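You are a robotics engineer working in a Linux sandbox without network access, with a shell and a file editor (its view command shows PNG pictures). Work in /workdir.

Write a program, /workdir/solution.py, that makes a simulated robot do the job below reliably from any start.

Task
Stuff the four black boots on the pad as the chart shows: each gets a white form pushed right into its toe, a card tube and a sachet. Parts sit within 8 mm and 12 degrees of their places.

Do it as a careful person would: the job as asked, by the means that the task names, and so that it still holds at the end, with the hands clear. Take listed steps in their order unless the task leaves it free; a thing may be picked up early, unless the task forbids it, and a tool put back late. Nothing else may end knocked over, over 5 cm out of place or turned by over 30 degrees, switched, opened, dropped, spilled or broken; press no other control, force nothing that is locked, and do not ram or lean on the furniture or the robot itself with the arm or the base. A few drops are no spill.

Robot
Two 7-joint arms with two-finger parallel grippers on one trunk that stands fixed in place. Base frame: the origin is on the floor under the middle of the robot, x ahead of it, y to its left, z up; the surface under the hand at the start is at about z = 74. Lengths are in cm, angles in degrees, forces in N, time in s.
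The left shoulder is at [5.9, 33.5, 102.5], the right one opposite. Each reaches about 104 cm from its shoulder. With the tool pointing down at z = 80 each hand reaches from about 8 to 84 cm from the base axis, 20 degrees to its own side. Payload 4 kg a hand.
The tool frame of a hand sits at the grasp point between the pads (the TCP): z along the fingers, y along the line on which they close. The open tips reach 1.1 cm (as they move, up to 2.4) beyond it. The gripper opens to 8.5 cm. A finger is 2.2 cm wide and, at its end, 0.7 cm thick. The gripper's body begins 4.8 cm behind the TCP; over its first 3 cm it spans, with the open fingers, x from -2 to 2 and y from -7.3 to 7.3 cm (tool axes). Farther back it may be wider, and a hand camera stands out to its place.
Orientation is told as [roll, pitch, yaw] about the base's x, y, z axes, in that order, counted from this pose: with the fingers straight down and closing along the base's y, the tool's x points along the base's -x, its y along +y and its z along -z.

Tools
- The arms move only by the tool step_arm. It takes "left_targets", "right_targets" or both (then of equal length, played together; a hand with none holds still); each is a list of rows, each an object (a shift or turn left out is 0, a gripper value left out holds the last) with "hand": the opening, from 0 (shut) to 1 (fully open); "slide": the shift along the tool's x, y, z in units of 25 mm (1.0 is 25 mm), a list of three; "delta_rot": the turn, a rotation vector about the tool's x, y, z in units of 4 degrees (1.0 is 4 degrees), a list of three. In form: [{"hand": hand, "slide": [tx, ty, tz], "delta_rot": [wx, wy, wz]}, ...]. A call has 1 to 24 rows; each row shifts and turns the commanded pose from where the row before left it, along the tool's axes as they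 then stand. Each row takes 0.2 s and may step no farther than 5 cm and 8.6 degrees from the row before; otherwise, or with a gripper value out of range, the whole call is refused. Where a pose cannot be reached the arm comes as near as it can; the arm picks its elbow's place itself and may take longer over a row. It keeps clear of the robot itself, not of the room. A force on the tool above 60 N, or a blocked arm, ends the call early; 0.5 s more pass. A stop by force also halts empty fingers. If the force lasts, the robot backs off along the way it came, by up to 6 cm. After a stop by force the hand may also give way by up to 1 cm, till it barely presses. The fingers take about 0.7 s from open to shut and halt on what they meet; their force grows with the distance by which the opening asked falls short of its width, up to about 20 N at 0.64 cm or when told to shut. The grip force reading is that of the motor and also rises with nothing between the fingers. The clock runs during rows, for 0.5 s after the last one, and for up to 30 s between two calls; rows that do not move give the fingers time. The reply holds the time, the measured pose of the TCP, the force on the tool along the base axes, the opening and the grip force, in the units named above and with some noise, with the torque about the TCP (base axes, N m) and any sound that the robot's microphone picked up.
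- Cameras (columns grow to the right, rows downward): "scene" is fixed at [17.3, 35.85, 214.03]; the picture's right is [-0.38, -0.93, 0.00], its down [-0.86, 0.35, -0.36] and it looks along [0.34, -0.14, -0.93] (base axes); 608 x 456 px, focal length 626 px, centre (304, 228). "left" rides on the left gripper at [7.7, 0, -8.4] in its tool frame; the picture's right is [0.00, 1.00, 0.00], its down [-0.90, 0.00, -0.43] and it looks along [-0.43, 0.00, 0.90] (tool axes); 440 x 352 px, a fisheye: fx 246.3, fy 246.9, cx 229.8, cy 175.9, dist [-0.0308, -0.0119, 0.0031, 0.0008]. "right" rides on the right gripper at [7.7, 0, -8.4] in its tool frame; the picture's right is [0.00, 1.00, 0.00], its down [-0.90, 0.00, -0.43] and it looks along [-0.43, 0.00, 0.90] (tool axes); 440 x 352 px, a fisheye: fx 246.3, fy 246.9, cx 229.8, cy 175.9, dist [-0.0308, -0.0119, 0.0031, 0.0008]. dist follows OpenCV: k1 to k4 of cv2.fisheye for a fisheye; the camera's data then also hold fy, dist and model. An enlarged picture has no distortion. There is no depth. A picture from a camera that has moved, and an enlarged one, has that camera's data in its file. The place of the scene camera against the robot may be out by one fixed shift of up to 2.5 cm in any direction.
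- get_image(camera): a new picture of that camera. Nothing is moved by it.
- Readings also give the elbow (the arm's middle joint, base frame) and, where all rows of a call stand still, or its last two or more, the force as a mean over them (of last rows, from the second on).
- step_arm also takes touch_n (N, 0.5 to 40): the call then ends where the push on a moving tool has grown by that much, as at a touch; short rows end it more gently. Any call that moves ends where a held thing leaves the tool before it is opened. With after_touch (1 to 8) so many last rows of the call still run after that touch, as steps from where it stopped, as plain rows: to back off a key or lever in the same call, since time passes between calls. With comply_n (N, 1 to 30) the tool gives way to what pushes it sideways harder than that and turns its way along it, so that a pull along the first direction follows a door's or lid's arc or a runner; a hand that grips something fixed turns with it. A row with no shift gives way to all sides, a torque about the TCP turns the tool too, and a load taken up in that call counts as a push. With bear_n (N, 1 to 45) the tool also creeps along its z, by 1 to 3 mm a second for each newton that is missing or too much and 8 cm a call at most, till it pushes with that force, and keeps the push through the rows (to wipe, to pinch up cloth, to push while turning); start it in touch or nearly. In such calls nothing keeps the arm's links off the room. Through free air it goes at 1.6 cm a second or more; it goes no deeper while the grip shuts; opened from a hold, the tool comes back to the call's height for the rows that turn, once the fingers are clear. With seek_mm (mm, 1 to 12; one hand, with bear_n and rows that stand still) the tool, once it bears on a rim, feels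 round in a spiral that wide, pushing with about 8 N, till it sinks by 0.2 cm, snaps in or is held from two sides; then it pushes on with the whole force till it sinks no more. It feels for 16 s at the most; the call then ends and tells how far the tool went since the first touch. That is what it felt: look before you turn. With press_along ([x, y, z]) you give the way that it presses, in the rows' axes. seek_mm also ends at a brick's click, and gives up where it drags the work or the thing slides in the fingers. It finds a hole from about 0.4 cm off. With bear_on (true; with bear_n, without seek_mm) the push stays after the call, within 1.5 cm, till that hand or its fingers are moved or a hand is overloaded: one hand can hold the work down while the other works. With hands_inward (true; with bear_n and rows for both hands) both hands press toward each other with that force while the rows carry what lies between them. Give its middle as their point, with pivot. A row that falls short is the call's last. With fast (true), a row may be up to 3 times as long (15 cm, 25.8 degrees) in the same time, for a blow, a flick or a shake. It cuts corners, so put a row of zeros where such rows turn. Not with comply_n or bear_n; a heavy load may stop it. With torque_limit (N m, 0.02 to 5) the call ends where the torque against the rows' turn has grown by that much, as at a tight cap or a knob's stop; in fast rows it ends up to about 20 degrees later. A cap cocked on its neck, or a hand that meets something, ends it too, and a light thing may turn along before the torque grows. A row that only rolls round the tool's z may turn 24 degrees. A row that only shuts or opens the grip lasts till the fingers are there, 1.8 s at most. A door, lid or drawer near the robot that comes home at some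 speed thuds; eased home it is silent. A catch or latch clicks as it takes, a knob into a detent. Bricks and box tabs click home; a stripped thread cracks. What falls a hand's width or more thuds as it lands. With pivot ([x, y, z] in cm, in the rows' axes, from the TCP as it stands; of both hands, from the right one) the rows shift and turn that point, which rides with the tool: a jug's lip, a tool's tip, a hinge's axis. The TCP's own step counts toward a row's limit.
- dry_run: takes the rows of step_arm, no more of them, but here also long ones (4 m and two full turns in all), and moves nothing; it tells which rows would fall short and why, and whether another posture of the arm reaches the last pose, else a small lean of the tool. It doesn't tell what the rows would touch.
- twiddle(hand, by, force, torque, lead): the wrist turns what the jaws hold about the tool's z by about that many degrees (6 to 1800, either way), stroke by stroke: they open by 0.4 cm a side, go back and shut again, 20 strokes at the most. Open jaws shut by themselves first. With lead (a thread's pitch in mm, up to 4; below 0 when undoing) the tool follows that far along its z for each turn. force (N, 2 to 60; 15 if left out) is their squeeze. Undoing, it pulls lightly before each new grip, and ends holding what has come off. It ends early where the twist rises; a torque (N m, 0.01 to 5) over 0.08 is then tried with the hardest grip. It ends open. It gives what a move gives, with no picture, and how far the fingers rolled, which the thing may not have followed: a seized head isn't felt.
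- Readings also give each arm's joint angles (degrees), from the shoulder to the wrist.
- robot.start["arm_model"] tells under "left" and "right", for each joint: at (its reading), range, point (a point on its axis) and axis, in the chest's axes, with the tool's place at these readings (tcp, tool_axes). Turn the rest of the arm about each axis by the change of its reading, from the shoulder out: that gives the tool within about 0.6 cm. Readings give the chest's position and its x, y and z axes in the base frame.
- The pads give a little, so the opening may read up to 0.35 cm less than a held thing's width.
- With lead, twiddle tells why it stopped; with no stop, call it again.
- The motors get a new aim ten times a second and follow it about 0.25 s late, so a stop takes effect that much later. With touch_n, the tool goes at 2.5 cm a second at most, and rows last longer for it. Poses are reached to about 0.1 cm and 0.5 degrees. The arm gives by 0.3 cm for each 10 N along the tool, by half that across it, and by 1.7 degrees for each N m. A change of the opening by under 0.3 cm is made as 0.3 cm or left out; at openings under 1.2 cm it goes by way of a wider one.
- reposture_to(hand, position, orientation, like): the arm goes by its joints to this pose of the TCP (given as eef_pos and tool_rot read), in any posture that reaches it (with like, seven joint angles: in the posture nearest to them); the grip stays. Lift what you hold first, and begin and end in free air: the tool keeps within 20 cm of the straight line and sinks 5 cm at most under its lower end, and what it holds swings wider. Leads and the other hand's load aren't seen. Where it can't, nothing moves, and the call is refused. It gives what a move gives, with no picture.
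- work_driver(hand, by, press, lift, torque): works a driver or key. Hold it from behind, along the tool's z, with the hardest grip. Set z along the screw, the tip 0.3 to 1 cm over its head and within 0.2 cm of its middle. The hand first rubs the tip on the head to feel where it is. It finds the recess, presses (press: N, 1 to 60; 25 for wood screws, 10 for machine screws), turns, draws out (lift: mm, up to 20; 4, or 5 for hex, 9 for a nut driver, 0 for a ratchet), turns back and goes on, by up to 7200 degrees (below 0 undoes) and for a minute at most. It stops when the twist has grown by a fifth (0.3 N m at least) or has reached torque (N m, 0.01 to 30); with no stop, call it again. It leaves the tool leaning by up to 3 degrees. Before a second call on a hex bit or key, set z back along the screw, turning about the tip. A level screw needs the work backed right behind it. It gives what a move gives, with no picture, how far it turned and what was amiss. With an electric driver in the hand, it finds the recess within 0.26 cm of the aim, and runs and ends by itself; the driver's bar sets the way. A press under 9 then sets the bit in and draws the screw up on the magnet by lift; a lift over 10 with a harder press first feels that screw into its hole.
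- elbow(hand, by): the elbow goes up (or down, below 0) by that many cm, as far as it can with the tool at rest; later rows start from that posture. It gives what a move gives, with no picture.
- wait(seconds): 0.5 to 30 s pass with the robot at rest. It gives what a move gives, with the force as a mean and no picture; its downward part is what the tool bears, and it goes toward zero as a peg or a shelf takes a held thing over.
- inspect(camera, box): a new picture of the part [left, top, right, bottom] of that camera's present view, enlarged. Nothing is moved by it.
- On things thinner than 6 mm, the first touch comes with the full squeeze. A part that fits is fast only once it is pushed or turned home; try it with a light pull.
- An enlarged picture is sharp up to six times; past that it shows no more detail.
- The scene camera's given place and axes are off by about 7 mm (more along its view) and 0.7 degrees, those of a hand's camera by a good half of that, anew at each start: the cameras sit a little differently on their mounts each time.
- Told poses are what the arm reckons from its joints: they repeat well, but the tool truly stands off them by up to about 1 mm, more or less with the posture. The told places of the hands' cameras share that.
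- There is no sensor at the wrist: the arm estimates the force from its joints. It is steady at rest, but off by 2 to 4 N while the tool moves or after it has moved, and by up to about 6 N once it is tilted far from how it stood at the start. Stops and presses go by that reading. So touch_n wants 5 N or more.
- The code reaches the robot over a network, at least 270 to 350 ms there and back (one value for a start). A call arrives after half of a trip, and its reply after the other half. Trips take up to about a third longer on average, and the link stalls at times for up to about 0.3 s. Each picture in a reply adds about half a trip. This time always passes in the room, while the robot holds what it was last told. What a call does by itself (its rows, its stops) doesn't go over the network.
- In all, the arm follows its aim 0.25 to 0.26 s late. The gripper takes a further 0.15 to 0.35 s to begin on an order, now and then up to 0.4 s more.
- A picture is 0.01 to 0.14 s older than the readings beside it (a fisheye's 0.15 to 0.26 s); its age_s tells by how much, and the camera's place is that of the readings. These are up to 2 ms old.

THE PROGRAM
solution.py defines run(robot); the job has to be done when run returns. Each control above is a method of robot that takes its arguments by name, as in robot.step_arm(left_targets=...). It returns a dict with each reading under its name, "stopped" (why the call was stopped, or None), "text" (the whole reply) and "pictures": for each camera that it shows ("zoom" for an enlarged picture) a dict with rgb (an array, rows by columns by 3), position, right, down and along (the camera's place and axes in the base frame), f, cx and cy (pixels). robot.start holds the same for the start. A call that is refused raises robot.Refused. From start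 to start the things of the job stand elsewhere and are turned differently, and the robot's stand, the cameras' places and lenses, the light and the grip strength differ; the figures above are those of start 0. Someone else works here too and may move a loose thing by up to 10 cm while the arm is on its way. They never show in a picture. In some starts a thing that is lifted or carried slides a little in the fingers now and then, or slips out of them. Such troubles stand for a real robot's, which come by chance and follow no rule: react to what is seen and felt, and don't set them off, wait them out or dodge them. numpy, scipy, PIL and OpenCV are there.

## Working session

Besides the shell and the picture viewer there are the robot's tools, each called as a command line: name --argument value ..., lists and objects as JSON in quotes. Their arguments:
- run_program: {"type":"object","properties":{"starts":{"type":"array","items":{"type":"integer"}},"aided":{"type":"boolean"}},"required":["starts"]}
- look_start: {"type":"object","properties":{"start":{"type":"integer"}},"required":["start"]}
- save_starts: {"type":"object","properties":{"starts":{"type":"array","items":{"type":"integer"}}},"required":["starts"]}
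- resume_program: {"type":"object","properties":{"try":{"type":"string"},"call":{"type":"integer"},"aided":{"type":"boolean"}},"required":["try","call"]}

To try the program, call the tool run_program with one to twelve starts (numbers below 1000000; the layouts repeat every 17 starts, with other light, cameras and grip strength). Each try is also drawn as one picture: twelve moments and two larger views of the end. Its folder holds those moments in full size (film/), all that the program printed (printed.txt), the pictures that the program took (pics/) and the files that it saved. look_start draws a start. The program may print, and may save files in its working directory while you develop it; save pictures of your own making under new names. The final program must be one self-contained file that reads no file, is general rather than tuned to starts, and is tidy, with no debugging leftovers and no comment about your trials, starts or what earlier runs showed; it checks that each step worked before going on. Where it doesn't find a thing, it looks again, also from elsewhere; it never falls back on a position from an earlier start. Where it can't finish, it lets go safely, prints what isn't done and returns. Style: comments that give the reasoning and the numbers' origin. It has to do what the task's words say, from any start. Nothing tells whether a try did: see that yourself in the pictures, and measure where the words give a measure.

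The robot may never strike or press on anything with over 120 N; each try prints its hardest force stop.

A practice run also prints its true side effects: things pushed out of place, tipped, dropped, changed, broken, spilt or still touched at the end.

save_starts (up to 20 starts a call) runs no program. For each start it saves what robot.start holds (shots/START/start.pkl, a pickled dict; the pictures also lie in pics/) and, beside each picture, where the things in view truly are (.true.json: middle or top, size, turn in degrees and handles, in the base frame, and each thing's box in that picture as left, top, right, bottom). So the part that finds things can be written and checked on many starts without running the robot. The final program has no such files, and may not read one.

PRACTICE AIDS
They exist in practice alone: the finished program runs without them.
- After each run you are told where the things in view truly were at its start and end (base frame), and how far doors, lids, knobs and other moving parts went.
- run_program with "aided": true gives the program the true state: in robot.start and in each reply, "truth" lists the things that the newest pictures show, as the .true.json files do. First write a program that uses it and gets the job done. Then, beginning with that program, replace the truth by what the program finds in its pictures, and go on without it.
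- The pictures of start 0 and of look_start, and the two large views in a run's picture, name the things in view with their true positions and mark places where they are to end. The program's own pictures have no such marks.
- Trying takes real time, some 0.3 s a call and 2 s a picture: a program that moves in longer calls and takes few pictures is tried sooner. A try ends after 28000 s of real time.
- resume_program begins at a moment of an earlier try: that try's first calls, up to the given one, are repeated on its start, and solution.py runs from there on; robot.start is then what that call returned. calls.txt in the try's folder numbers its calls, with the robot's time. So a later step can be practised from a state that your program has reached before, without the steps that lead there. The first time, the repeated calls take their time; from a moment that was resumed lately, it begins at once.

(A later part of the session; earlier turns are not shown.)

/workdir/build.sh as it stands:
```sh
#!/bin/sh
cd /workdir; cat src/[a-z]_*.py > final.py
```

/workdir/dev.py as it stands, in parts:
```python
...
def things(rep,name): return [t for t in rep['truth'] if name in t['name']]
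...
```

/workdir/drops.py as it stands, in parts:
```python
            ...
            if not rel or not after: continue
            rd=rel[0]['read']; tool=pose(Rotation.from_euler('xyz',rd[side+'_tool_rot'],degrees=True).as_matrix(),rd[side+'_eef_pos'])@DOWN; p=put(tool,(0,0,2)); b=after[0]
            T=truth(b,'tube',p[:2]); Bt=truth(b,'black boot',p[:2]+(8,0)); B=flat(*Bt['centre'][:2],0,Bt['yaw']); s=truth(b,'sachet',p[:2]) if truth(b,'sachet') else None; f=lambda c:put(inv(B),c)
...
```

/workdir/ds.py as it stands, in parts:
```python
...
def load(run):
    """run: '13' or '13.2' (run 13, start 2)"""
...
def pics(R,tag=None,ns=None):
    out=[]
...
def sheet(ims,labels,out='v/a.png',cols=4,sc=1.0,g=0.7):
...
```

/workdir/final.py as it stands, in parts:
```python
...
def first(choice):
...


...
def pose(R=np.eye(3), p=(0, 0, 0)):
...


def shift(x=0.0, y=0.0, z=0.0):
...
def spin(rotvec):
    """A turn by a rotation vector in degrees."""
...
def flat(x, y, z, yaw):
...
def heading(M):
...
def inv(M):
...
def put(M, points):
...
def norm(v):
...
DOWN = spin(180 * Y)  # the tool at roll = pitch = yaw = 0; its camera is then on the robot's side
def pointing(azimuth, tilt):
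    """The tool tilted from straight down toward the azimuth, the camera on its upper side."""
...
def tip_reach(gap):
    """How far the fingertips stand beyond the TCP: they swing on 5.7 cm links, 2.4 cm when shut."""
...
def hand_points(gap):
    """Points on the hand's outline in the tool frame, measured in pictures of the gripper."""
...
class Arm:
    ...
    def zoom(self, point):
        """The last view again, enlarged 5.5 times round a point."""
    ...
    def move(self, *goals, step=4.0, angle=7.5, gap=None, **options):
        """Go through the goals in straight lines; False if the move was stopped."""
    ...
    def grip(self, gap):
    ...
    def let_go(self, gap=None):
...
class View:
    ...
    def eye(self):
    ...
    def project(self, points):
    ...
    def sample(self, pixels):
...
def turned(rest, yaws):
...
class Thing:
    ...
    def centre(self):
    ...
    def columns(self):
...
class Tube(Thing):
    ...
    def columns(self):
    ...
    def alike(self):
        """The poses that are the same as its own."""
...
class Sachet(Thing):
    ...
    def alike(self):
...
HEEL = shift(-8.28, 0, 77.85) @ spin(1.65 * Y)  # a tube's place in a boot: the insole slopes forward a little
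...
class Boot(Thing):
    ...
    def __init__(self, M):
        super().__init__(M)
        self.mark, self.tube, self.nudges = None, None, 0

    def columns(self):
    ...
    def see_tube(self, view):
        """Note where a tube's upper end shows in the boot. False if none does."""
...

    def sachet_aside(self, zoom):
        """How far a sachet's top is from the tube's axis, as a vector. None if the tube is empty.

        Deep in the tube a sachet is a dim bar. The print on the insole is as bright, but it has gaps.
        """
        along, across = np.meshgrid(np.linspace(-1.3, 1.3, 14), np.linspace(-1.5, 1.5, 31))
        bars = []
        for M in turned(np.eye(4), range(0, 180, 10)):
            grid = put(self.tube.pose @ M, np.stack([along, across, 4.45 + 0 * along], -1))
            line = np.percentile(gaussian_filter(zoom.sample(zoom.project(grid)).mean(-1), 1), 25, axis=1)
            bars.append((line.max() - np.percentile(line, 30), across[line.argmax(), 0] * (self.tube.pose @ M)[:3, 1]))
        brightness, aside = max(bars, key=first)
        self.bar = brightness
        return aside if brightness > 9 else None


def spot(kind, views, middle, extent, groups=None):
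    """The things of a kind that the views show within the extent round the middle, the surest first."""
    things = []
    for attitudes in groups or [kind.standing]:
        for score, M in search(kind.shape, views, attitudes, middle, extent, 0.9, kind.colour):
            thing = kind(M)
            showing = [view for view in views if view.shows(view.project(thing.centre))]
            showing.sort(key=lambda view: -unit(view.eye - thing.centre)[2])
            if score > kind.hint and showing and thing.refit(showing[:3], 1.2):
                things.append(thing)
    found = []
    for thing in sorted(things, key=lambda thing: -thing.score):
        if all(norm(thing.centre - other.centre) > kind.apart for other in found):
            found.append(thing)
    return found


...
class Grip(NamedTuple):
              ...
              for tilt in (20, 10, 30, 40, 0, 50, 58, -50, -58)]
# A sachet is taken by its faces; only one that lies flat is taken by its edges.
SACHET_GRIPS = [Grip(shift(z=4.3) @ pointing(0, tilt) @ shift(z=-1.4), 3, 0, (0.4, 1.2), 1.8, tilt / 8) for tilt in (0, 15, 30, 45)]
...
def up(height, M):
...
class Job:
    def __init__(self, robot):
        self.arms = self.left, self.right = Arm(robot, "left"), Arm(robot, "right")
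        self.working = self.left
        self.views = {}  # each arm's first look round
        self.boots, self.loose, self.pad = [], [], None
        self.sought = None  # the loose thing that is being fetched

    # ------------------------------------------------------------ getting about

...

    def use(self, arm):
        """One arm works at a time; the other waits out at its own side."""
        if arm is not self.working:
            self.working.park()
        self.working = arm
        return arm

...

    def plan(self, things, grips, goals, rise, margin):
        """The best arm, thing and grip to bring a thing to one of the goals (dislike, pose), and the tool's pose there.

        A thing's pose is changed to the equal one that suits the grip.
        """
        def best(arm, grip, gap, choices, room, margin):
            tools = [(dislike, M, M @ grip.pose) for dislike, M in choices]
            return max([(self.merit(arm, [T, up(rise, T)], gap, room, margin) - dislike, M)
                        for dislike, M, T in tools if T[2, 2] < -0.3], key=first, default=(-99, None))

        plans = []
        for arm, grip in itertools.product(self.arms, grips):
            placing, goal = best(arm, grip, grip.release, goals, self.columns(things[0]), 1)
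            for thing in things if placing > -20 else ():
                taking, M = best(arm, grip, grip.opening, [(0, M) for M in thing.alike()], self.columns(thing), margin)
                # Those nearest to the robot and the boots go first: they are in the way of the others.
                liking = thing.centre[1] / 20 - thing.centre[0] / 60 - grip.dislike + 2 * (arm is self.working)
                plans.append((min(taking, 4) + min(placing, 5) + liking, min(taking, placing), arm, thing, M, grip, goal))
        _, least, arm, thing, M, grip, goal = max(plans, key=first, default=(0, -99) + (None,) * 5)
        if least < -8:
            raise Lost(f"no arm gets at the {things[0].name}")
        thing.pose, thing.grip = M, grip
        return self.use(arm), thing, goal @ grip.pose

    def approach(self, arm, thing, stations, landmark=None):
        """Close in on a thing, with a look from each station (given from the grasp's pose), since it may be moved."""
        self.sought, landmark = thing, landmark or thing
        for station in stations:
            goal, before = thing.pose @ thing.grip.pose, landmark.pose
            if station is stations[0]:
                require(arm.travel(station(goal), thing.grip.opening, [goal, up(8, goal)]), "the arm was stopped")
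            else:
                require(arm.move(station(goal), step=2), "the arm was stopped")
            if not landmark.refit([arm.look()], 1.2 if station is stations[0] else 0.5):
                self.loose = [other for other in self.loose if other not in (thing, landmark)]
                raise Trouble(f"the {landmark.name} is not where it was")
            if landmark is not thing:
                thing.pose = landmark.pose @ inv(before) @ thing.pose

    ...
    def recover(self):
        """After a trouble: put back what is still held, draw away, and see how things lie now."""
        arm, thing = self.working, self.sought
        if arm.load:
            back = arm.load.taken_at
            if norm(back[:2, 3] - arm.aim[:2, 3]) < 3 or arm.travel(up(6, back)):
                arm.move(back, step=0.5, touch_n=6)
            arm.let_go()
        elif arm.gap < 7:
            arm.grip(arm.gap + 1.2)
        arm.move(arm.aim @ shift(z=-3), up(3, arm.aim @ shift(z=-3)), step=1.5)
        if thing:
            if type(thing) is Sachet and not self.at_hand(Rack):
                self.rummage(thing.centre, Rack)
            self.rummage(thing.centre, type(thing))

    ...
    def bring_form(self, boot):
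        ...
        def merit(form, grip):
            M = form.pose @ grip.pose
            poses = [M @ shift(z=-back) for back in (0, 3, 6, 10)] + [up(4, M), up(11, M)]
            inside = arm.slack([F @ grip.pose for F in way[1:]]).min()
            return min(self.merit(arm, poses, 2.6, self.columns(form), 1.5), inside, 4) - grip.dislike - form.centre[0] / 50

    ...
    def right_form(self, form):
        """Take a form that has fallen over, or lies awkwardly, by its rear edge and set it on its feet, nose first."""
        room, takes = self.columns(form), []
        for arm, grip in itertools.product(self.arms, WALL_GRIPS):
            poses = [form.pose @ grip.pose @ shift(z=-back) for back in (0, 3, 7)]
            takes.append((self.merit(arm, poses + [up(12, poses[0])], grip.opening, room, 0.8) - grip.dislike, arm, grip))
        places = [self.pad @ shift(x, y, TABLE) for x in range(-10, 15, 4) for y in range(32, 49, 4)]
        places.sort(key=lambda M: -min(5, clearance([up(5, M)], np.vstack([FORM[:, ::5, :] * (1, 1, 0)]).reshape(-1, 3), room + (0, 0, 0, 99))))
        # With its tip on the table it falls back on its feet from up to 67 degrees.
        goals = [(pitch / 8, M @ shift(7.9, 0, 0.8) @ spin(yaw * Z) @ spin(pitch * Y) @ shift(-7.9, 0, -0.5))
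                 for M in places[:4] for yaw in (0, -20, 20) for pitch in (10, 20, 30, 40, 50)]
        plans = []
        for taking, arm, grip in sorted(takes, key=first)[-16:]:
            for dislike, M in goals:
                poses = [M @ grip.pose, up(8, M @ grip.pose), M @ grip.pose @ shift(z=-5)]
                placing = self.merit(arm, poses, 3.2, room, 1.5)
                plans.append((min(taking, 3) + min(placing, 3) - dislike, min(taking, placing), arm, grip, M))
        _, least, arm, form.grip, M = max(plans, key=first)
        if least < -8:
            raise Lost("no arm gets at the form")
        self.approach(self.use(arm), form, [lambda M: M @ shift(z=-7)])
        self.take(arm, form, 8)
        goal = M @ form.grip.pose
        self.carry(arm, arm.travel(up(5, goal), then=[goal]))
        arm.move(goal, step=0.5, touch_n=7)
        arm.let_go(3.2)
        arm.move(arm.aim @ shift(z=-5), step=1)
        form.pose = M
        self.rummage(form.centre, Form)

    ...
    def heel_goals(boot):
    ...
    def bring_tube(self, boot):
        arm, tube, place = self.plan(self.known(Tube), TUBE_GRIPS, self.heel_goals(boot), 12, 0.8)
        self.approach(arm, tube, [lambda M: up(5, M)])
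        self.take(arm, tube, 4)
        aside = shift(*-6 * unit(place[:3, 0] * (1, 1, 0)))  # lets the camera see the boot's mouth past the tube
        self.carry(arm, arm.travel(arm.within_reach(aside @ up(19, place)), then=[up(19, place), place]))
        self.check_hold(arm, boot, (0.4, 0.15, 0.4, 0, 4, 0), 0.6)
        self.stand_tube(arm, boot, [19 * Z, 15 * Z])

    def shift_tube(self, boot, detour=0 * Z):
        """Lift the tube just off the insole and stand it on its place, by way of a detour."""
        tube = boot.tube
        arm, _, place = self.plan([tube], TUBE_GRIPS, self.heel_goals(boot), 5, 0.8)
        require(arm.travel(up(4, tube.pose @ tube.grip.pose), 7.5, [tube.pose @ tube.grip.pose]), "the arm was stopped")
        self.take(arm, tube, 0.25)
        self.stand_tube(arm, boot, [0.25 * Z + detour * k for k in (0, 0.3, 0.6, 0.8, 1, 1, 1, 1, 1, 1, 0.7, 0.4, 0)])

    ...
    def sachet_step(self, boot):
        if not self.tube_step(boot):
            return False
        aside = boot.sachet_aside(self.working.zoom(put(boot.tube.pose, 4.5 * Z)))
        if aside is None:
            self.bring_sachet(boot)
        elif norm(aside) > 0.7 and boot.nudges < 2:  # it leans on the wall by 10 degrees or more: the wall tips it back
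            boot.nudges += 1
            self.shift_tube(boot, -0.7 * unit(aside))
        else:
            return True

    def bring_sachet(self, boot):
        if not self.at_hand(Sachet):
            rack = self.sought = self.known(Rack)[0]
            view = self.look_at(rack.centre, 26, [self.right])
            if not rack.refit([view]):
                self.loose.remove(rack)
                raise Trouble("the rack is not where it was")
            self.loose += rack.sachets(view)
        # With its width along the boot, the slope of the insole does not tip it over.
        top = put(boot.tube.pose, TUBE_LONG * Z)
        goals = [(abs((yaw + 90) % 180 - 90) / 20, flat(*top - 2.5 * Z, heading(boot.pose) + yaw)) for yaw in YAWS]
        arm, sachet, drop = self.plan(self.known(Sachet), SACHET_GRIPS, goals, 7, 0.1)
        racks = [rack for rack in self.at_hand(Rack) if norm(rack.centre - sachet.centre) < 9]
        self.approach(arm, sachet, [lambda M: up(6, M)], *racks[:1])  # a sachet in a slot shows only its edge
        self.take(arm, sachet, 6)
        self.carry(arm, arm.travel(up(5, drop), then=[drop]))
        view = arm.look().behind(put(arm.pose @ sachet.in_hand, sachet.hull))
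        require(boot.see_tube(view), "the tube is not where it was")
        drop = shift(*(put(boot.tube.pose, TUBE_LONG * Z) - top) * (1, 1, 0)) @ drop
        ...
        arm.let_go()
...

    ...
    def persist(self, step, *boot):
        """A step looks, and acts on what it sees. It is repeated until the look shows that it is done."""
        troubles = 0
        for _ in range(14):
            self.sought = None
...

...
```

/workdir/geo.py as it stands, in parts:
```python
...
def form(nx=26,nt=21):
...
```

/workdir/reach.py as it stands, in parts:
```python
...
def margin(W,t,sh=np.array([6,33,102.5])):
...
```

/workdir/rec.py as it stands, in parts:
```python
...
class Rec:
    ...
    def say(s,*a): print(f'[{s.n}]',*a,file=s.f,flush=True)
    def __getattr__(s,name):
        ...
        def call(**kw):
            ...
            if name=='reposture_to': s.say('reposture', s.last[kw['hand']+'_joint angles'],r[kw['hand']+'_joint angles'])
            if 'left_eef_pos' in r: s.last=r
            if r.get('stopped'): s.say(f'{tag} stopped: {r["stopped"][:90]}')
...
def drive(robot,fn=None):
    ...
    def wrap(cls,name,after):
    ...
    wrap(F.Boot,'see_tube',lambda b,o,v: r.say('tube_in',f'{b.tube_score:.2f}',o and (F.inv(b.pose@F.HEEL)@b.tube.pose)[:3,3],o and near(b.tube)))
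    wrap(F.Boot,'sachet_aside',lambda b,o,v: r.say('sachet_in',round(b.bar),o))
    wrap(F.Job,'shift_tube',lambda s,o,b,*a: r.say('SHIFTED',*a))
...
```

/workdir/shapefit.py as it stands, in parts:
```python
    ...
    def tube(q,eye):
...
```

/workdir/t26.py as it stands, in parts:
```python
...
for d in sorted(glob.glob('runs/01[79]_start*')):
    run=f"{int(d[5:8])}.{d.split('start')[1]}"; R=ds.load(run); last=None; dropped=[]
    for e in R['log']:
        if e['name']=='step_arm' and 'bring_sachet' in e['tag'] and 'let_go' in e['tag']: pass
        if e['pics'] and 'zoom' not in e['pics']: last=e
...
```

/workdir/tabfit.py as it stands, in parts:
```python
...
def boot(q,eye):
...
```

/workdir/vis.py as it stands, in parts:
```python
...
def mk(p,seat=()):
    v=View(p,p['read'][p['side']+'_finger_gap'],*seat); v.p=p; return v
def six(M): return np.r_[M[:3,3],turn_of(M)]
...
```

```bash
cd /workdir && python - <<'E'
import re
def sub(path,a,b,cnt=1):
    s=open(path).read(); assert s.count(a)>=1,(path,a); open(path,'w').write(s.replace(a,b) if cnt==0 else s.replace(a,b,cnt))
f='src/f_things.py'
s=open(f).read()
i=s.index('    def sachet_aside(self, zoom):'); j=s.index('def spot(')
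s=s[:i]+'''    def has_sachet(self, zoom):
        """Deep in the tube a sachet is no brighter than the insole's print, so the empty tube's picture is kept."""
        steps = np.linspace(-1.7, 1.7, 69)
        grid = put(self.pose @ HEEL, np.stack(np.meshgrid(steps, steps, [0]), -1)[:, :, 0])
        insole = gaussian_filter(zoom.sample(zoom.project(grid)).mean(-1), 2)
        if self.insole is None:
            self.insole = insole
        # The two correlate by 0.86 or more while the tube is empty, and by 0.77 at most with a sachet in it.
        self.same = cv2.matchTemplate(self.insole, insole[8:-8, 8:-8], cv2.TM_CCOEFF_NORMED).max()
        return self.same < (0.87 if self.served else 0.8)

    def sachet_aside(self, zoom):
        """How far a sachet's top, the brightest bar in the tube, is from the tube's axis, as a vector."""
        along, across = np.meshgrid(np.linspace(-1.6, 1.6, 33), np.linspace(-1.5, 1.5, 31))
        bars = []
        for M in turned(np.eye(4), range(0, 180, 6)):
            grid = put(self.tube.pose @ M, np.stack([along, across, 4.45 + 0 * along], -1))
            line = np.percentile(gaussian_filter(zoom.sample(zoom.project(grid)).mean(-1), 0.5), 25, axis=1)
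            bars.append((line.max() - np.percentile(line, 30), across[line.argmax(), 0] * (self.tube.pose @ M)[:3, 1]))
        return max(bars, key=first)[1]


'''+s[j:]
s=s.replace('''        self.mark, self.tube, self.nudges = None, None, 0
''','''        self.mark = self.tube = self.insole = None
        self.served, self.nudges = False, 0
''')
open(f,'w').write(s)
f='src/h_job.py'
sub(f,'''        aside = boot.sachet_aside(self.working.zoom(put(boot.tube.pose, 4.5 * Z)))
        if aside is None:
            self.bring_sachet(boot)
        elif norm(aside) > 0.7 and boot.nudges < 2:  # it leans on the wall by 10 degrees or more: the wall tips it back
            boot.nudges += 1
''','''        zoom = self.working.zoom(put(boot.tube.pose, 4.5 * Z))
        if not boot.has_sachet(zoom):
            self.bring_sachet(boot)
        elif norm(aside := boot.sachet_aside(zoom)) > 0.7 and boot.nudges < 2:
            boot.nudges += 1  # it leans on the wall by 10 degrees or more, so the wall is made to tip it back
''')
sub(f,'''    def plan(self, things, grips, goals, rise, margin):
        """The best arm, thing and grip to bring a thing to one of the goals (dislike, pose), and the tool's pose there.

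        A thing's pose is changed to the equal one that suits the grip.
        """
        def best(arm, grip, gap, choices, room, margin):
''','''    def plan(self, things, grips, goals, rises, margin):
        """The best arm, thing and grip to bring a thing to one of the goals (dislike, pose), and the tool's pose there.

        The hand has to get straight up by the rises at either end, and to pass the thing's neighbours by the margin.
        The thing's pose is changed to the equal one that suits the grip.
        """
        def best(arm, grip, gap, choices, rise, room, margin):
''')
sub(f,"goals, self.columns(things[0]), 1)","goals, rises[1], self.columns(things[0]), 1)")
sub(f,'''                taking, M = best(arm, grip, grip.opening, [(0, M) for M in thing.alike()], self.columns(thing), margin)
''','''                alike = [(0, M) for M in thing.alike()]
                taking, M = best(arm, grip, grip.opening, alike, rises[0], self.columns(thing), margin)
''')
sub(f,"- grip.dislike + 2 * (arm is self.working)","+ 2 * (arm is self.working) - self.dislike(arm, grip)")
sub(f,"self.heel_goals(boot), 12, 0.8)","self.heel_goals(boot), (12, 18), 0.8)")
sub(f,"self.heel_goals(boot), 5, 0.8)","self.heel_goals(boot), (5, 5), 0.8)")
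sub(f,"SACHET_GRIPS, goals, 7, 0.1)","SACHET_GRIPS, goals, (7, 7), 0.1)")
sub(f,"then=[up(19, place), place]))","then=[up(18, place), place]))")
sub(f,"[19 * Z, 15 * Z]","[18 * Z, 15 * Z]")
sub(f,"inside, 4) - grip.dislike - form.centre[0] / 50","inside, 4) - self.dislike(arm, grip) - form.centre[0] / 50")
sub(f,"room, 0.8) - grip.dislike, arm, grip))","room, 0.8) - self.dislike(arm, grip), arm, grip))")
sub(f,'''    def use(self, arm):''','''    def dislike(self, arm, grip):
        """A grip that has been tried in this step did not get it done, so another comes first."""
        return grip.dislike + 1.5 * self.tried.count((arm, id(grip)))

    def use(self, arm):''')
sub(f,'''        self.sought, landmark = thing, landmark or thing
''','''        self.sought, landmark = thing, landmark or thing
        self.tried.append((arm, id(thing.grip)))
''')
sub(f,'''        self.sought = None  # the loose thing that is being fetched
''','''        self.sought = None  # the loose thing that is being fetched
        self.tried = []
''')
sub(f,'''        troubles = 0
        for _''','''        troubles, self.tried = 0, []
        for _''')
sub(f,'''        goals = [(abs((yaw + 90) % 180 - 90) / 20, flat(*top - 2.5 * Z, heading(boot.pose) + yaw)) for yaw in YAWS]
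''','''        goals = [(abs((yaw + 90) % 180 - 90) / 20 + dislike,
                  flat(*top, heading(boot.pose) + yaw) @ spin(lean * X) @ shift(z=-depth))
                 for yaw in YAWS for dislike, depth, lean in ((0, 2.5, 0), (5, 1.5, -15), (5, 1.5, -25))]
''')
sub(f,'''        arm.let_go()
        arm.move(up(5, drop), step=1.5)''','''        arm.let_go()
        boot.served = True
        arm.move(up(5, drop), step=1.5)''')
f='src/g_grips.py'
s=open(f).read(); i=s.index('# A sachet is taken by its faces')
s=s[:i]+'''# A sachet is taken by its faces.
SACHET_GRIPS = [Grip(shift(z=4.3) @ pointing(0, tilt) @ shift(z=-1.4), 3, 0, (0.4, 1.2), 1.8, tilt / 8)
                for tilt in (0, 15, 30, 45)]
# One that lies flat is taken lightly by its edges, with the fingers aslant and their corners 1 mm over the ground.
SACHET_GRIPS += [Grip(shift(0, 0.28, 4.5) @ pointing(90, tilt) @ spin(180 * Z) @ shift(1.1, 0, -tip_reach(4)),
                      5.4, 3.6, (3.68, 4.4), 5, 8) for tilt in (55, 45, 65)]
'''
open(f,'w').write(s)
sub('rec.py',"wrap(F.Boot,'sachet_aside',lambda b,o,v: r.say('sachet_in',round(b.bar),o))","wrap(F.Boot,'sachet_aside',lambda b,o,v: r.say('sachet_aside',o)); wrap(F.Boot,'has_sachet',lambda b,o,v: r.say('has_sachet',o,f'{b.same:.2f}'))")
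E
./build.sh; python - <<'E'
from final import *
np.set_printoptions(suppress=True,precision=2)
for g in SACHET_GRIPS[4:]:
    P=put(g.pose,hand_points(4)); print(P[:,1].max(), P[:,2].min(), put(g.pose,[7.7,0,-8.4]), g.pose[:3,2], (spin(-20*X)@g.pose)[:3,2])
E
```

```text
0.2800000000000007 0.9575469435088015 [ -0.   -13.49   3.4 ] [ 0.    0.82 -0.57] [ 0.    0.57 -0.82]
0.28000000000000025 2.9443650813895954 [ -0.   -13.47   5.81] [ 0.    0.71 -0.71] [ 0.    0.42 -0.91]
0.2800000000000007 -1.3797842067750334 [ -0.   -13.09   1.02] [ 0.    0.91 -0.42] [ 0.    0.71 -0.71]
```

run_program --starts '[23,24,25,26]' --aided true

```text
start 23: the program ran to its end; ended at 755 s after 384 calls; force stops 0; side effects: none; picture: runs/020_start23/film.png
truly, at the start (base frame, cm): marked boot pad middle [53.6, 16.8, 74.2], turned -89.0 degrees; left black boot middle [53.1, 34.9, 84.2], turned 1.0 degrees; right black boot middle [53.4, 23.8, 84.2], turned 1.0 degrees; left black boot middle [53.7, 9.7, 84.2], turned 1.0 degrees; right black boot middle [54.0, -1.4, 84.2], turned 1.0 degrees; white shoe form middle [40.1, 48.2, 78.9], turned 3.0 degrees; card tube middle [55.3, -17.4, 82.0], turned 152.0 degrees; silica gel sachet middle [37.0, -14.5, 77.1], turned -99.0 degrees; white shoe form middle [41.2, 59.7, 78.9], turned -2.0 degrees; card tube middle [47.7, -31.9, 82.0], turned -139.0 degrees; silica gel sachet middle [35.8, -21.6, 77.1], turned -99.0 degrees; white shoe form middle [62.3, 48.9, 78.9], turned 3.0 degrees; card tube middle [67.2, -13.8, 82.0], turned 19.0 degrees; silica gel sachet middle [41.9, -15.3, 77.1], turned -99.0 degrees; white shoe form middle [66.8, 59.1, 78.9], turned 10.0 degrees; card tube middle [66.0,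 -29.5, 82.0], turned -71.0 degrees
truly, at the end (base frame, cm): marked boot pad middle [53.6, 16.8, 74.2], turned -89.0 degrees; left black boot middle [53.1, 34.9, 84.2], turned 2.0 degrees; right black boot middle [53.4, 23.8, 84.2], turned 1.0 degrees; left black boot middle [53.7, 9.7, 84.2], turned 1.0 degrees; right black boot middle [54.0, -1.4, 84.2], turned 1.0 degrees; white shoe form middle [56.9, 35.1, 81.4], turned 1.0 degrees; card tube middle [45.2, 34.8, 85.7], turned -163.0 degrees; silica gel sachet middle [46.2, -1.6, 80.3], turned -179.0 degrees; white shoe form middle [57.3, 23.8, 81.4], turned 2.0 degrees; card tube middle [45.8, 9.6, 85.7], turned -107.0 degrees; white shoe form middle [57.7, 9.7, 81.4], turned 1.0 degrees; card tube middle [45.3, 23.6, 85.7], turned 21.0 degrees; white shoe form middle [57.9, -1.2, 81.4], turned 2.0 degrees; card tube middle [46.1, -1.8, 85.7], turned -70.0 degrees; left sole middle [52.5, -60.9, 76.7], turned 0.0 degrees; link plate middle [40.2, 76.6, 77.2], turned 0.0 degrees
[383] Done: each boot has its form, tube and sachet.
cpu 56 calls 384 t 754.4

start 24: the program ran to its end; ended at 827 s after 416 calls; force stops 0; side effects: none; picture: runs/020_start24/film.png
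truly, at the start (base frame, cm): marked boot pad middle [59.5, 17.1, 74.2], turned -90.0 degrees; left black boot middle [59.3, 35.3, 84.2], turned 0.0 degrees; right black boot middle [59.4, 24.2, 84.2], turned 0.0 degrees; left black boot middle [59.5, 10.1, 84.2], turned 0.0 degrees; right black boot middle [59.6, -1.0, 84.2], turned 0.0 degrees; white shoe form middle [51.3, 48.3, 78.9], turned 1.0 degrees; card tube middle [72.6, -15.3, 82.0], turned -163.0 degrees; silica gel sachet middle [48.0, -18.3, 77.1], turned -76.0 degrees; white shoe form middle [52.1, 58.5, 78.9], turned -7.0 degrees; card tube middle [63.0, -28.2, 82.0], turned -94.0 degrees; silica gel sachet middle [49.8, -25.2, 77.1], turned -76.0 degrees; white shoe form middle [71.7, 47.2, 78.9], turned 0.0 degrees; card tube middle [83.2, -11.9, 82.0], turned 82.0 degrees; silica gel sachet middle [52.8, -17.0, 77.1], turned -76.0 degrees; white shoe form middle [72.8, 61.0, 78.9], turned 6.0 degrees; card tube middle [82.4, -20.7, 82.0], turned -158.0 degrees
truly, at the end (base frame, cm): marked boot pad middle [59.6, 17.1, 74.2], turned -90.0 degrees; left black boot middle [59.4, 35.3, 84.2], turned 0.0 degrees; right black boot middle [59.4, 24.1, 84.2], turned 0.0 degrees; left black boot middle [59.6, 10.1, 84.2], turned 0.0 degrees; right black boot middle [59.6, -1.0, 84.2], turned 0.0 degrees; card tube middle [51.4, 35.3, 85.7], turned -164.0 degrees; silica gel sachet middle [52.0, -1.3, 80.3], turned -180.0 degrees; card tube middle [51.5, 24.2, 85.7], turned -109.0 degrees; white shoe form middle [63.3, 10.2, 81.4], turned 1.0 degrees; card tube middle [51.9, 10.2, 85.7], turned 7.0 degrees; white shoe form middle [63.5, -1.1, 81.4], turned 1.0 degrees; card tube middle [51.7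, -1.3, 85.7], turned 172.0 degrees; link plate middle [50.2, 76.6, 77.2], turned 0.0 degrees; link pin middle [49.5, 81.7, 77.4], turned -90.0 degrees; left sole middle [62.5, -60.9, 76.7], turned 0.0 degrees
[415] Done: each boot has its form, tube and sachet.
cpu 58 calls 416 t 826.1

start 25: the program ran to its end; ended at 811 s after 406 calls; force stops 0; side effects: none; picture: runs/020_start25/film.png
truly, at the start (base frame, cm): marked boot pad middle [57.2, 21.5, 74.2], turned -90.0 degrees; left black boot middle [57.1, 39.7, 84.2], turned 0.0 degrees; right black boot middle [57.1, 28.5, 84.2], turned 0.0 degrees; left black boot middle [57.1, 14.5, 84.2], turned 0.0 degrees; right black boot middle [57.1, 3.3, 84.2], turned 0.0 degrees; white shoe form middle [45.7, 51.8, 78.9], turned -1.0 degrees; card tube middle [60.9, -11.5, 82.0], turned -163.0 degrees; silica gel sachet middle [42.1, -15.9, 77.1], turned -85.0 degrees; white shoe form middle [45.5, 63.5, 78.9], turned -16.0 degrees; card tube middle [60.2, -24.5, 82.0], turned -81.0 degrees; silica gel sachet middle [42.7, -23.1, 77.1], turned -85.0 degrees; white shoe form middle [67.6, 53.9, 78.9], turned 2.0 degrees; card tube middle [85.5, -3.2, 82.0], turned -133.0 degrees; silica gel sachet middle [47.1, -15.5, 77.1], turned -85.0 degrees; white shoe form middle [64.0, 64.3, 78.9], turned -4.0 degrees; card tube middle [78.4, -19.4, 82.0], turned -69.0 degrees
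truly, at the end (base frame, cm): marked boot pad middle [57.2, 21.5, 74.2], turned -90.0 degrees; left black boot middle [57.1, 39.7, 84.2], turned 0.0 degrees; right black boot middle [57.1, 28.5, 84.2], turned 0.0 degrees; left black boot middle [57.1, 14.5, 84.2], turned 0.0 degrees; right black boot middle [57.1, 3.4, 84.2], turned 0.0 degrees; white shoe form middle [61.0, 28.4, 81.4], turned 1.0 degrees; card tube middle [49.2, 39.8, 85.7], turned -135.0 degrees; silica gel sachet middle [49.2, 2.7, 80.3], turned -177.0 degrees; white shoe form middle [61.0, 39.7, 81.4], turned 0.0 degrees; card tube middle [49.4, 28.5, 85.7], turned -96.0 degrees; white shoe form middle [61.0, 14.6, 81.4], turned -2.0 degrees; card tube middle [49.2, 3.1, 85.7], turned -134.0 degrees; white shoe form middle [61.0, 3.3, 81.4], turned 0.0 degrees; card tube middle [49.4, 14.5, 85.7], turned -40.0 degrees; left sole middle [57.4, -55.9, 76.7], turned 0.0 degrees; link plate middle [45.2, 81.6, 77.2], turned 0.0 degrees
[405] Done: each boot has its form, tube and sachet.
cpu 58 calls 406 t 810.3

start 26: the program ran to its end; ended at 819 s after 407 calls; force stops 0; side effects: none; picture: runs/020_start26/film.png
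truly, at the start (base frame, cm): marked boot pad middle [53.9, 21.8, 74.2], turned -87.0 degrees; left black boot middle [52.9, 39.9, 84.2], turned 3.0 degrees; right black boot middle [53.5, 28.8, 84.2], turned 3.0 degrees; left black boot middle [54.1, 14.8, 84.2], turned 3.0 degrees; right black boot middle [54.6, 3.6, 84.2], turned 3.0 degrees; white shoe form middle [46.7, 53.0, 78.9], turned -1.0 degrees; card tube middle [66.6, -11.9, 82.0], turned -79.0 degrees; silica gel sachet middle [42.0, -13.1, 77.1], turned -60.0 degrees; white shoe form middle [46.1, 67.1, 78.9], turned 2.0 degrees; card tube middle [63.4, -23.3, 82.0], turned 99.0 degrees; silica gel sachet middle [45.5, -19.3, 77.1], turned -60.0 degrees; white shoe form middle [68.4, 53.7, 78.9], turned 1.0 degrees; card tube middle [77.6, -4.5, 82.0], turned 178.0 degrees; silica gel sachet middle [46.3, -10.6, 77.1], turned -60.0 degrees; white shoe form middle [66.4, 68.1, 78.9], turned 24.0 degrees; card tube middle [81.2, -13.4, 82.0], turned -50.0 degrees
truly, at the end (base frame, cm): marked boot pad middle [53.9, 21.7, 74.2], turned -87.0 degrees; left black boot middle [53.0, 39.9, 84.2], turned 3.0 degrees; right black boot middle [53.5, 28.8, 84.2], turned 3.0 degrees; left black boot middle [54.1, 14.7, 84.2], turned 3.0 degrees; right black boot middle [54.7, 3.7, 84.2], turned 2.0 degrees; card tube middle [45.2, 39.6, 85.7], turned -92.0 degrees; card tube middle [46.2, 14.5, 85.7], turned 103.0 degrees; white shoe form middle [58.6, 3.8, 81.4], turned 2.0 degrees; card tube middle [45.5, 28.3, 85.7], turned 167.0 degrees; silica gel sachet middle [46.9, 3.7, 80.3], turned -175.0 degrees; white shoe form middle [58.1, 14.9, 81.4], turned 2.0 degrees; card tube middle [46.8, 3.2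, 85.7], turned -77.0 degrees; left sole middle [57.4, -55.9, 76.7], turned 0.0 degrees; link plate middle [45.2, 81.6, 77.2], turned 0.0 degrees; sole rest middle [57.2, -50.0, 75.1], turned -90.0 degrees; right sole middle [57.4, -44.1, 76.7], turned 0.0 degrees
[168] Trouble: the form slipped out.
[406] Done: each boot has its form, tube and sachet.
cpu 68 calls 407 t 818.1
```

```bash
cd /workdir && grep -E "sachet_aside|has_sachet|JUDGE|SHIFT|PUTBACK|stopped|said" runs/020_start*/log.txt | cut -c15-170 | awk '/has_sachet/{printf "%s:%s ",$3,$4; next} /sachet_aside/{printf "%s%s%s ",$3,$4,$5; next} {print}'; grep -h tube_in runs/0{19,20}_start*/log.txt | awk '{print $3}' | sort | uniq -c | tr '\n' ' ' | tr -s ' '
```

```text
False:1.00 23/log.txt:[293] let_go.grip said: ['heard: thud']
True:0.79 [-0.0.10. False:1.00 23/log.txt:[314] let_go.grip said: ['heard: thud']
True:0.68 [0.-0.1 False:1.00 23/log.txt:[339] let_go.grip said: ['heard: thud']
True:0.62 [-0.0.10. False:1.00 23/log.txt:[360] let_go.grip said: ['heard: thud']
True:0.50 [0.-0.2 True:0.46 [0.-0.2 True:0.66 [-0.0.0.] True:0.72 [-0.010.20. True:0.74 [-0.010.30. 23/log.txt:[384] JUDGE boot 0.0 1 | form [-0.1  0.1  0. ] t3 | tube [ 0.1  0.2 -0.1] t2 | sachet -
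23/log.txt:[384] JUDGE boot 0.0 0 | form [-0.  -0.1  0. ] t3 | tube [-0.1 -0.1 -0.1] t1 | sachet -
23/log.txt:[384] JUDGE boot 0.0 0 | form [ 0.1 -0.1  0. ] t3 | tube [ 0.1  0.  -0.1] t2 | sachet -
23/log.txt:[384] JUDGE boot 0.0 0 | form [0.  0.1 0. ] t3 | tube [ 0.1 -0.3 -0.1] t1 | sachet [ 0.2 -0.1 -0.1] t1
False:1.00 24/log.txt:[300] let_go.grip said: ['heard: thud']
True:0.74 [0.-0.1 False:1.00 24/log.txt:[321] let_go.grip said: ['heard: thud']
True:0.74 [-0.0.0.] False:1.00 24/log.txt:[342] let_go.grip said: ['heard: thud']
True:0.58 [0.360.82 24/log.txt:[356] SHIFTED [-0.28 -0.64  0.01]
True:0.59 [0.591.04 24/log.txt:[369] SHIFTED [-0.35 -0.61  0.01]
True:0.56 [0.470.52 False:1.00 24/log.txt:[392] let_go.grip said: ['heard: thud']
True:0.56 [-0.02-0.20. True:0.56 [-0.0.0.] True:0.41 [0.50.87 True:0.70 [-0.0.10. True:0.71 [-0.0.10. 24/log.txt:[416] JUDGE boot 0.1 0 | form [-0.1  0.1  0. ] t3 | tube [ 0.   0.  -0.1] t2 | sachet -
24/log.txt:[416] JUDGE boot 0.1 0 | form [0.1 0.  0. ] t3 | tube [ 0.1  0.1 -0.1] t1 | sachet [ 0.   0.1 -0.4] t34
24/log.txt:[416] JUDGE boot 0.1 0 | form [-0.2  0.1  0. ] t3 | tube [ 0.3  0.1 -0.1] t2 | sachet -
24/log.txt:[416] JUDGE boot 0.0 0 | form [-0.  -0.1  0. ] t3 | tube [ 0.1 -0.3 -0.1] t1 | sachet [ 0.4 -0.3 -0.1] t2
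False:1.00 25/log.txt:[289] let_go.grip said: ['heard: thud']
True:0.00 [0.22-0.98 25/log.txt:[303] SHIFTED [-0.15  0.68  0.  ]
True:-0.05 [0.14-1.29 25/log.txt:[316] SHIFTED [-0.08  0.7   0.  ]
True:-0.04 [0.19-0.88 False:1.00 25/log.txt:[339] let_go.grip said: ['heard: thud']
True:0.69 [0.0.0.] False:1.00 25/log.txt:[360] let_go.grip said: ['heard: thud']
True:0.56 [0.-0.5 False:1.00 25/log.txt:[382] let_go.grip said: ['heard: thud']
True:0.59 [-0.02-0.20. True:0.59 [-0.02-0.20. True:0.55 [0.-0.5 True:0.69 [0.0.0.] True:0.10 [0.12-1.09 25/log.txt:[406] JUDGE boot 0.0 0 | form [-0.  0.  0.] t3 | tube [ 0.1  0.1 -0.1] t2 | sachet [ 0.5  0.  -0.1] t2
25/log.txt:[406] JUDGE boot 0.0 0 | form [-0.  -0.1  0. ] t3 | tube [ 0.3  0.  -0.1] t2 | sachet -
25/log.txt:[406] JUDGE boot 0.0 0 | form [-0.   0.1  0. ] t3 | tube [ 0.3  0.  -0.1] t2 | sachet -
25/log.txt:[406] JUDGE boot 0.1 0 | form [-0.  -0.1  0. ] t3 | tube [ 0.1 -0.3 -0.1] t2 | sachet [ 0.1 -0.7 -0.1] t17
26/log.txt:[168] form_step.bring_form stopped: stopped in row 4 (left hand): the held thing left the tool; the commanded pose is now the 
False:1.00 26/log.txt:[313] let_go.grip said: ['heard: thud']
True:0.62 [-0.10.690. False:1.00 26/log.txt:[335] let_go.grip said: ['heard: thud']
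True:0.67 [0.01-0.2 False:1.00 26/log.txt:[361] let_go.grip said: ['heard: thud']
True:0.65 [-0.0.0.] False:1.00 26/log.txt:[383] let_go.grip said: ['heard: thud']
True:0.45 [0.01-0.1 True:0.45 [0.01-0.2 True:0.61 [-0.0.0.] True:0.67 [-0.0.0.] True:0.67 [-0.020.70. 26/log.txt:[407] JUDGE boot 0.1 0 | form [-0.2 -0.1  0. ] t3 | tube [ 0.2  0.1 -0.1] t2 | sachet -
26/log.txt:[407] JUDGE boot 0.0 0 | form [ 0.1 -0.   0. ] t3 | tube [-0.  -0.1 -0.1] t1 | sachet -
26/log.txt:[407] JUDGE boot 0.1 0 | form [ 0.1 -0.   0. ] t3 | tube [ 0.1  0.2 -0.1] t2 | sachet -
26/log.txt:[407] JUDGE boot 0.1 -1 | form [ 0. -0.  0.] t3 | tube [ 0.1 -0.2 -0.1] t2 | sachet [ 0.2  0.3 -0.1] t12
 1 0.35 1 0.36 2 0.37 1 0.38 2 0.39 6 0.40 5 0.42 1 0.43 2 0.44 3 0.45 3 0.46 1 0.47 3 0.48 3 0.49 1 0.50 1 0.51 1 0.87 3 0.90 1 0.91 5 0.92 15 0.93 17 0.94 7 0.95 5 0.96 34 0.97 28 0.98 21 0.99 
```

```bash
cd /workdir && ls runs/020_start25/film | tr '\n' ' '; cat > t25.py <<'E'
import ds,cv2,numpy as np
ims=[];lab=[]
for run in ('20.24','20.25','20.26'):
    R=ds.load(run)
    for p in ds.pics(R):
        if p['key']=='zoom' and ((run=='20.24' and 343<p['n']<375) or (run=='20.25' and 290<p['n']<322) or (run=='20.26' and 314<p['n']<320) or (run=='20.25' and 361<p['n']<368)): ims.append(p['rgb']); lab.append(f"{run} {p['n']}")
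ds.sheet(ims,lab,cols=4,sc=0.7,g=0.4)
E
python t25.py
```

```text
00_0s.png 01_30s.png 02_71s.png 03_101s.png 04_138s.png 05_200s.png 06_259s.png 07_369s.png 08_465s.png 09_575s.png 10_793s.png 11_811s.png 
```

View /workdir/v/a.png

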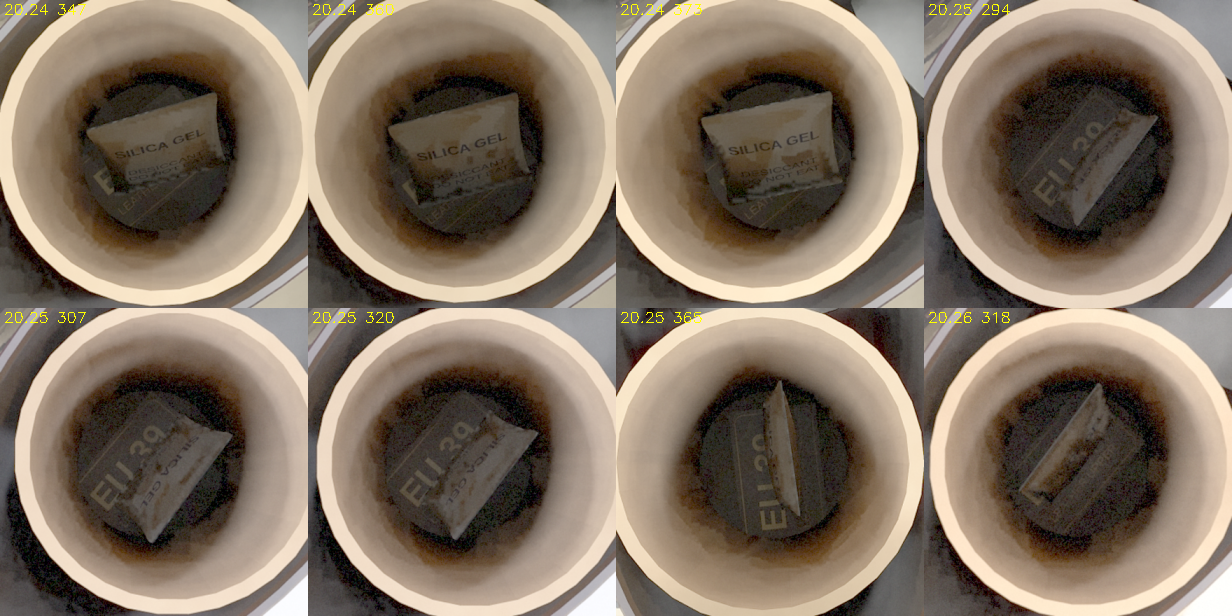

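View /workdir/start0/pics/000_scene.png

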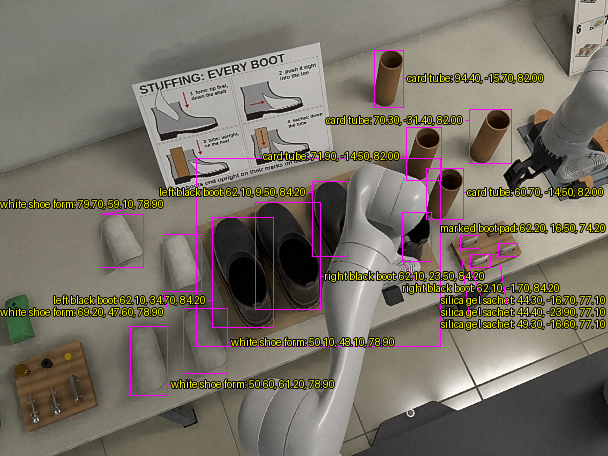

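```bash
cd /workdir && cat > t28.py <<'E'
from vis import *
import glob,sys
def tool(read,side): return pose(Rotation.from_euler('xyz',read[side+'_tool_rot'],degrees=True).as_matrix(),read[side+'_eef_pos'])@DOWN
rows=[]
for d in sorted(glob.glob(sys.argv[1])):
    run=f"{int(d[5:8])}.{d.split('start')[1]}"; R=ds.load(run); L=R['log']
    for k,e in enumerate(L):
        if not(e['name']=='step_arm' and e['tag'].endswith('grip')): continue
        prev=[x for x in L[max(0,k-4):k] if x['truth']]
        if not prev: continue
        p=prev[-1]; side=p['kw']['camera']
        if not(0.4<p['read'][side+'_finger_gap']<1.2 and 1.2<e['read'][side+'_finger_gap']<2.2 and e['read'][side+'_eef_pos'][2]>92): continue
        T0,T1=tool(p['read'],side),tool(L[k-1]['read'],side)
        S=[t for t in p['truth'] if 'sachet' in t['name'] and norm(t['centre']-T0[:3,3])<5]
        tb=min([t for t in p['truth'] if 'tube' in t['name']],key=lambda t:norm(t['centre']-T1[:3,3]))
        b=min([t for t in p['truth'] if 'black' in t['name']],key=lambda t:norm(np.subtract(t['centre'],tb['centre'])))
        Rb=spin(b['yaw']*Z)[:3,:3]
        c=put(T1@inv(T0),S[0]['centre']) if S else None
        nz=[x for x in L[k:k+12] if x['pics'] and 'zoom' in x['pics']]
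        if not nz: continue
        z=nz[0]; s2=z['kw']['camera']; pv=[x for x in L[k:k+12] if x['n']<z['n'] and x['truth']][-1]
        B=Boot(flat(*b['centre'][:2],0,b['yaw'])); B.see_tube(mk(dict(pv['pics'][s2],read=pv['read'],side=s2),R['cal'][s2]))
        a=B.sachet_aside(mk(dict(z['pics']['zoom'],read=z['read'],side=s2),R['cal'][s2]))@Rb
        S2=[t for t in pv['truth'] if 'sachet' in t['name'] and norm(np.subtract(t['centre'],tb['centre']))<7]
        print(run,e['n'],side[0],'rel',((c-tb['centre'])@Rb)[:2] if S else '   -   ','t',S[0]['tilt'] if S else '-','yaw',round((heading(T1)-b['yaw']+90)%180-90),'tt',tb['tilt'],'-> aside %.1f'%a[1],*([(np.subtract(S2[0]['centre'],tb['centre'])@Rb)[:2].round(1),S2[0]['tilt']] if S2 else []))
E
python t28.py 'runs/0[12][079]_start[23]?' | tr -s ' '
```

```text
17.20 285 r rel - t - yaw 1 tt 1 -> aside -0.1
17.20 306 r rel [ 0.07 -0.22] t 0 yaw 0 tt 2 -> aside -0.4 [ 0.2 -0.3] 2
17.20 327 r rel [ 0.38 -0.21] t 1 yaw 0 tt 1 -> aside -0.3 [ 0.3 -0.3] 2
17.20 351 l rel [0.35 0.07] t 0 yaw -1 tt 1 -> aside -0.2 [ 0.4 -0. ] 2
17.21 286 r rel - t - yaw 0 tt 1 -> aside -0.5
17.21 307 r rel [0.29 0.1 ] t 1 yaw 0 tt 2 -> aside 0.0 [ 0.3 -0. ] 2
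17.21 331 l rel [0.28 0.01] t 0 yaw 0 tt 1 -> aside 0.1 [ 0.4 -0. ] 2
17.21 354 l rel [ 0.31 -0.01] t 1 yaw 0 tt 2 -> aside -0.1 [0.3 0.1] 2
17.22 287 r rel - t - yaw 1 tt 1 -> aside 0.0
17.22 308 r rel [ 0.18 -0.03] t 1 yaw 0 tt 2 -> aside 0.0 [0.3 0. ] 2
17.22 329 r rel [0.15 0.07] t 1 yaw 0 tt 2 -> aside -0.2 [0.4 0. ] 2
17.22 353 l rel [ 0.27 -0.09] t 0 yaw 0 tt 1 -> aside -0.1 [0.3 0. ] 1
17.24 285 r rel - t - yaw 1 tt 2 -> aside -1.1
17.24 306 r rel [-0.05 -0.25] t 0 yaw 0 tt 2 -> aside -0.2 [ 0. -0.1] 2
17.24 330 l rel [ 0.17 -0.06] t 1 yaw 1 tt 1 -> aside 0.5 [0.3 0.3] 5
17.24 353 l rel [ 0.06 -0.11] t 0 yaw 0 tt 1 -> aside 0.5 [0.3 0.4] 8
17.25 422 r rel - t - yaw 0 tt 2 -> aside -0.2
17.25 446 l rel [ 0.24 -0.07] t 0 yaw 0 tt 1 -> aside 0.0 [0.4 0. ] 2
17.25 469 l rel [ 0.31 -0.03] t 1 yaw -1 tt 2 -> aside -0.2 [ 0.4 -0.1] 2
17.26 249 r rel - t - yaw 1 tt 1 -> aside 0.9
17.27 285 r rel - t - yaw 1 tt 1 -> aside 0.0
17.27 306 r rel [ 0.35 -0.16] t 2 yaw 0 tt 1 -> aside -0.1 [0.4 0. ] 2
17.27 330 l rel [0.34 0.14] t 1 yaw 0 tt 1 -> aside 0.0 [0.4 0. ] 2
17.27 352 l rel [ 0.12 -0.07] t 1 yaw 0 tt 2 -> aside -0.1 [0.3 0.1] 2
17.28 288 r rel - t - yaw 0 tt 2 -> aside 0.1
17.28 309 r rel [0.4 0.12] t 0 yaw 0 tt 2 -> aside -0.2 [ 0.4 -0.1] 5
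17.28 333 l rel [0.19 0.02] t 1 yaw 0 tt 1 -> aside -0.7 [ 0.3 -0.4] 9
17.28 356 l rel [ 0.36 -0. ] t 2 yaw -1 tt 2 -> aside -0.3 [ 0.5 -0.2] 2
17.29 286 r rel - t - yaw 0 tt 1 -> aside 0.1
17.29 307 r rel [0.13 0.12] t 1 yaw 0 tt 2 -> aside -0.5 [ 0.3 -0.2] 5
17.29 328 r rel [0.22 0.02] t 0 yaw 0 tt 1 -> aside -0.1 [0.3 0.1] 2
17.29 352 l rel [ 0.17 -0.08] t 1 yaw 0 tt 2 -> aside 0.3 [0.3 0.2] 5
17.30 423 r rel - t - yaw 1 tt 2 -> aside -1.0
17.30 444 r rel [-0.01 -0.08] t 0 yaw 0 tt 2 -> aside -0.9 [ 0.1 -0.6] 9
17.30 468 l rel [ 0.2 -0.18] t 0 yaw 0 tt 2 -> aside -0.3 [ 0.3 -0.1] 2
17.31 370 r rel - t - yaw 0 tt 1 -> aside 0.1
17.31 391 r rel [0.14 0.14] t 0 yaw 0 tt 2 -> aside -0.6 [ 0.2 -0.4] 8
17.31 415 l rel [ 0.23 -0.12] t 1 yaw 0 tt 1 -> aside 0.0 [0.3 0. ] 2
17.31 438 l rel [ 0.31 -0.02] t 1 yaw 0 tt 2 -> aside -0.3 [ 0.4 -0.1] 2
19.25 430 l rel [ 0.34 -0.01] t 0 yaw -1 tt 2 -> aside -0.2 [ 0.4 -0.1] 2
19.30 298 l rel [ 0.2 -0.04] t 1 yaw 1 tt 2 -> aside 0.0 [ 0.2 -0.1] 2
19.30 327 l rel [0.24 0.05] t 0 yaw -1 tt 2 -> aside -0.2 [ 0.3 -0.1] 2
19.30 348 l rel [ 0.09 -0.11] t 1 yaw 0 tt 1 -> aside -0.1 [0.1 0. ] 1
20.23 293 r rel [0.03 0.16] t 0 yaw 1 tt 1 -> aside 0.1 [0.1 0.2] 1
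20.23 314 r rel [0.13 0.09] t 1 yaw 0 tt 2 -> aside -0.1 [0.3 0.1] 2
20.23 339 l rel [ 0.14 -0.1 ] t 0 yaw 1 tt 1 -> aside 0.1 [ 0.3 -0. ] 1
20.23 360 l rel - t - yaw -1 tt 2 -> aside -0.3
20.24 300 r rel [ 0.11 -0.09] t 1 yaw 1 tt 1 -> aside -0.1 [0.3 0. ] 2
20.24 321 r rel [ 0.27 -0.1 ] t 2 yaw 1 tt 2 -> aside 0.0 [0.3 0.1] 2
20.24 342 r rel [-0.09 -0.73] t 26 yaw 0 tt 1 -> aside 0.8 [0.2 0.1] 26
20.24 392 l rel - t - yaw 0 tt 2 -> aside -0.2
20.25 289 r rel [0.09 0. ] t 0 yaw 0 tt 1 -> aside -1.0 [ 0.2 -0.6] 11
20.25 339 l rel [ 0.31 -0.06] t 1 yaw 0 tt 2 -> aside 0.0 [0.3 0. ] 2
20.25 360 l rel [ 0.23 -0.12] t 1 yaw 0 tt 1 -> aside -0.5 [ 0.3 -0.4] 6
20.25 382 l rel [ 0.31 -0.03] t 1 yaw -1 tt 2 -> aside -0.2 [ 0.4 -0.1] 2
20.26 313 r rel [ 0.03 -0.03] t 0 yaw 0 tt 1 -> aside 0.7 [0.2 0.4] 12
20.26 335 r rel [0.08 0.01] t 0 yaw 0 tt 2 -> aside -0.2 [ 0.2 -0. ] 2
20.26 361 l rel [ 0.26 -0.03] t 0 yaw 0 tt 1 -> aside 0.0 [0.4 0.1] 2
20.26 383 l rel [ 0.15 -0.11] t 0 yaw 0 tt 2 -> aside -0.2 [ 0.3 -0.1] 2
```

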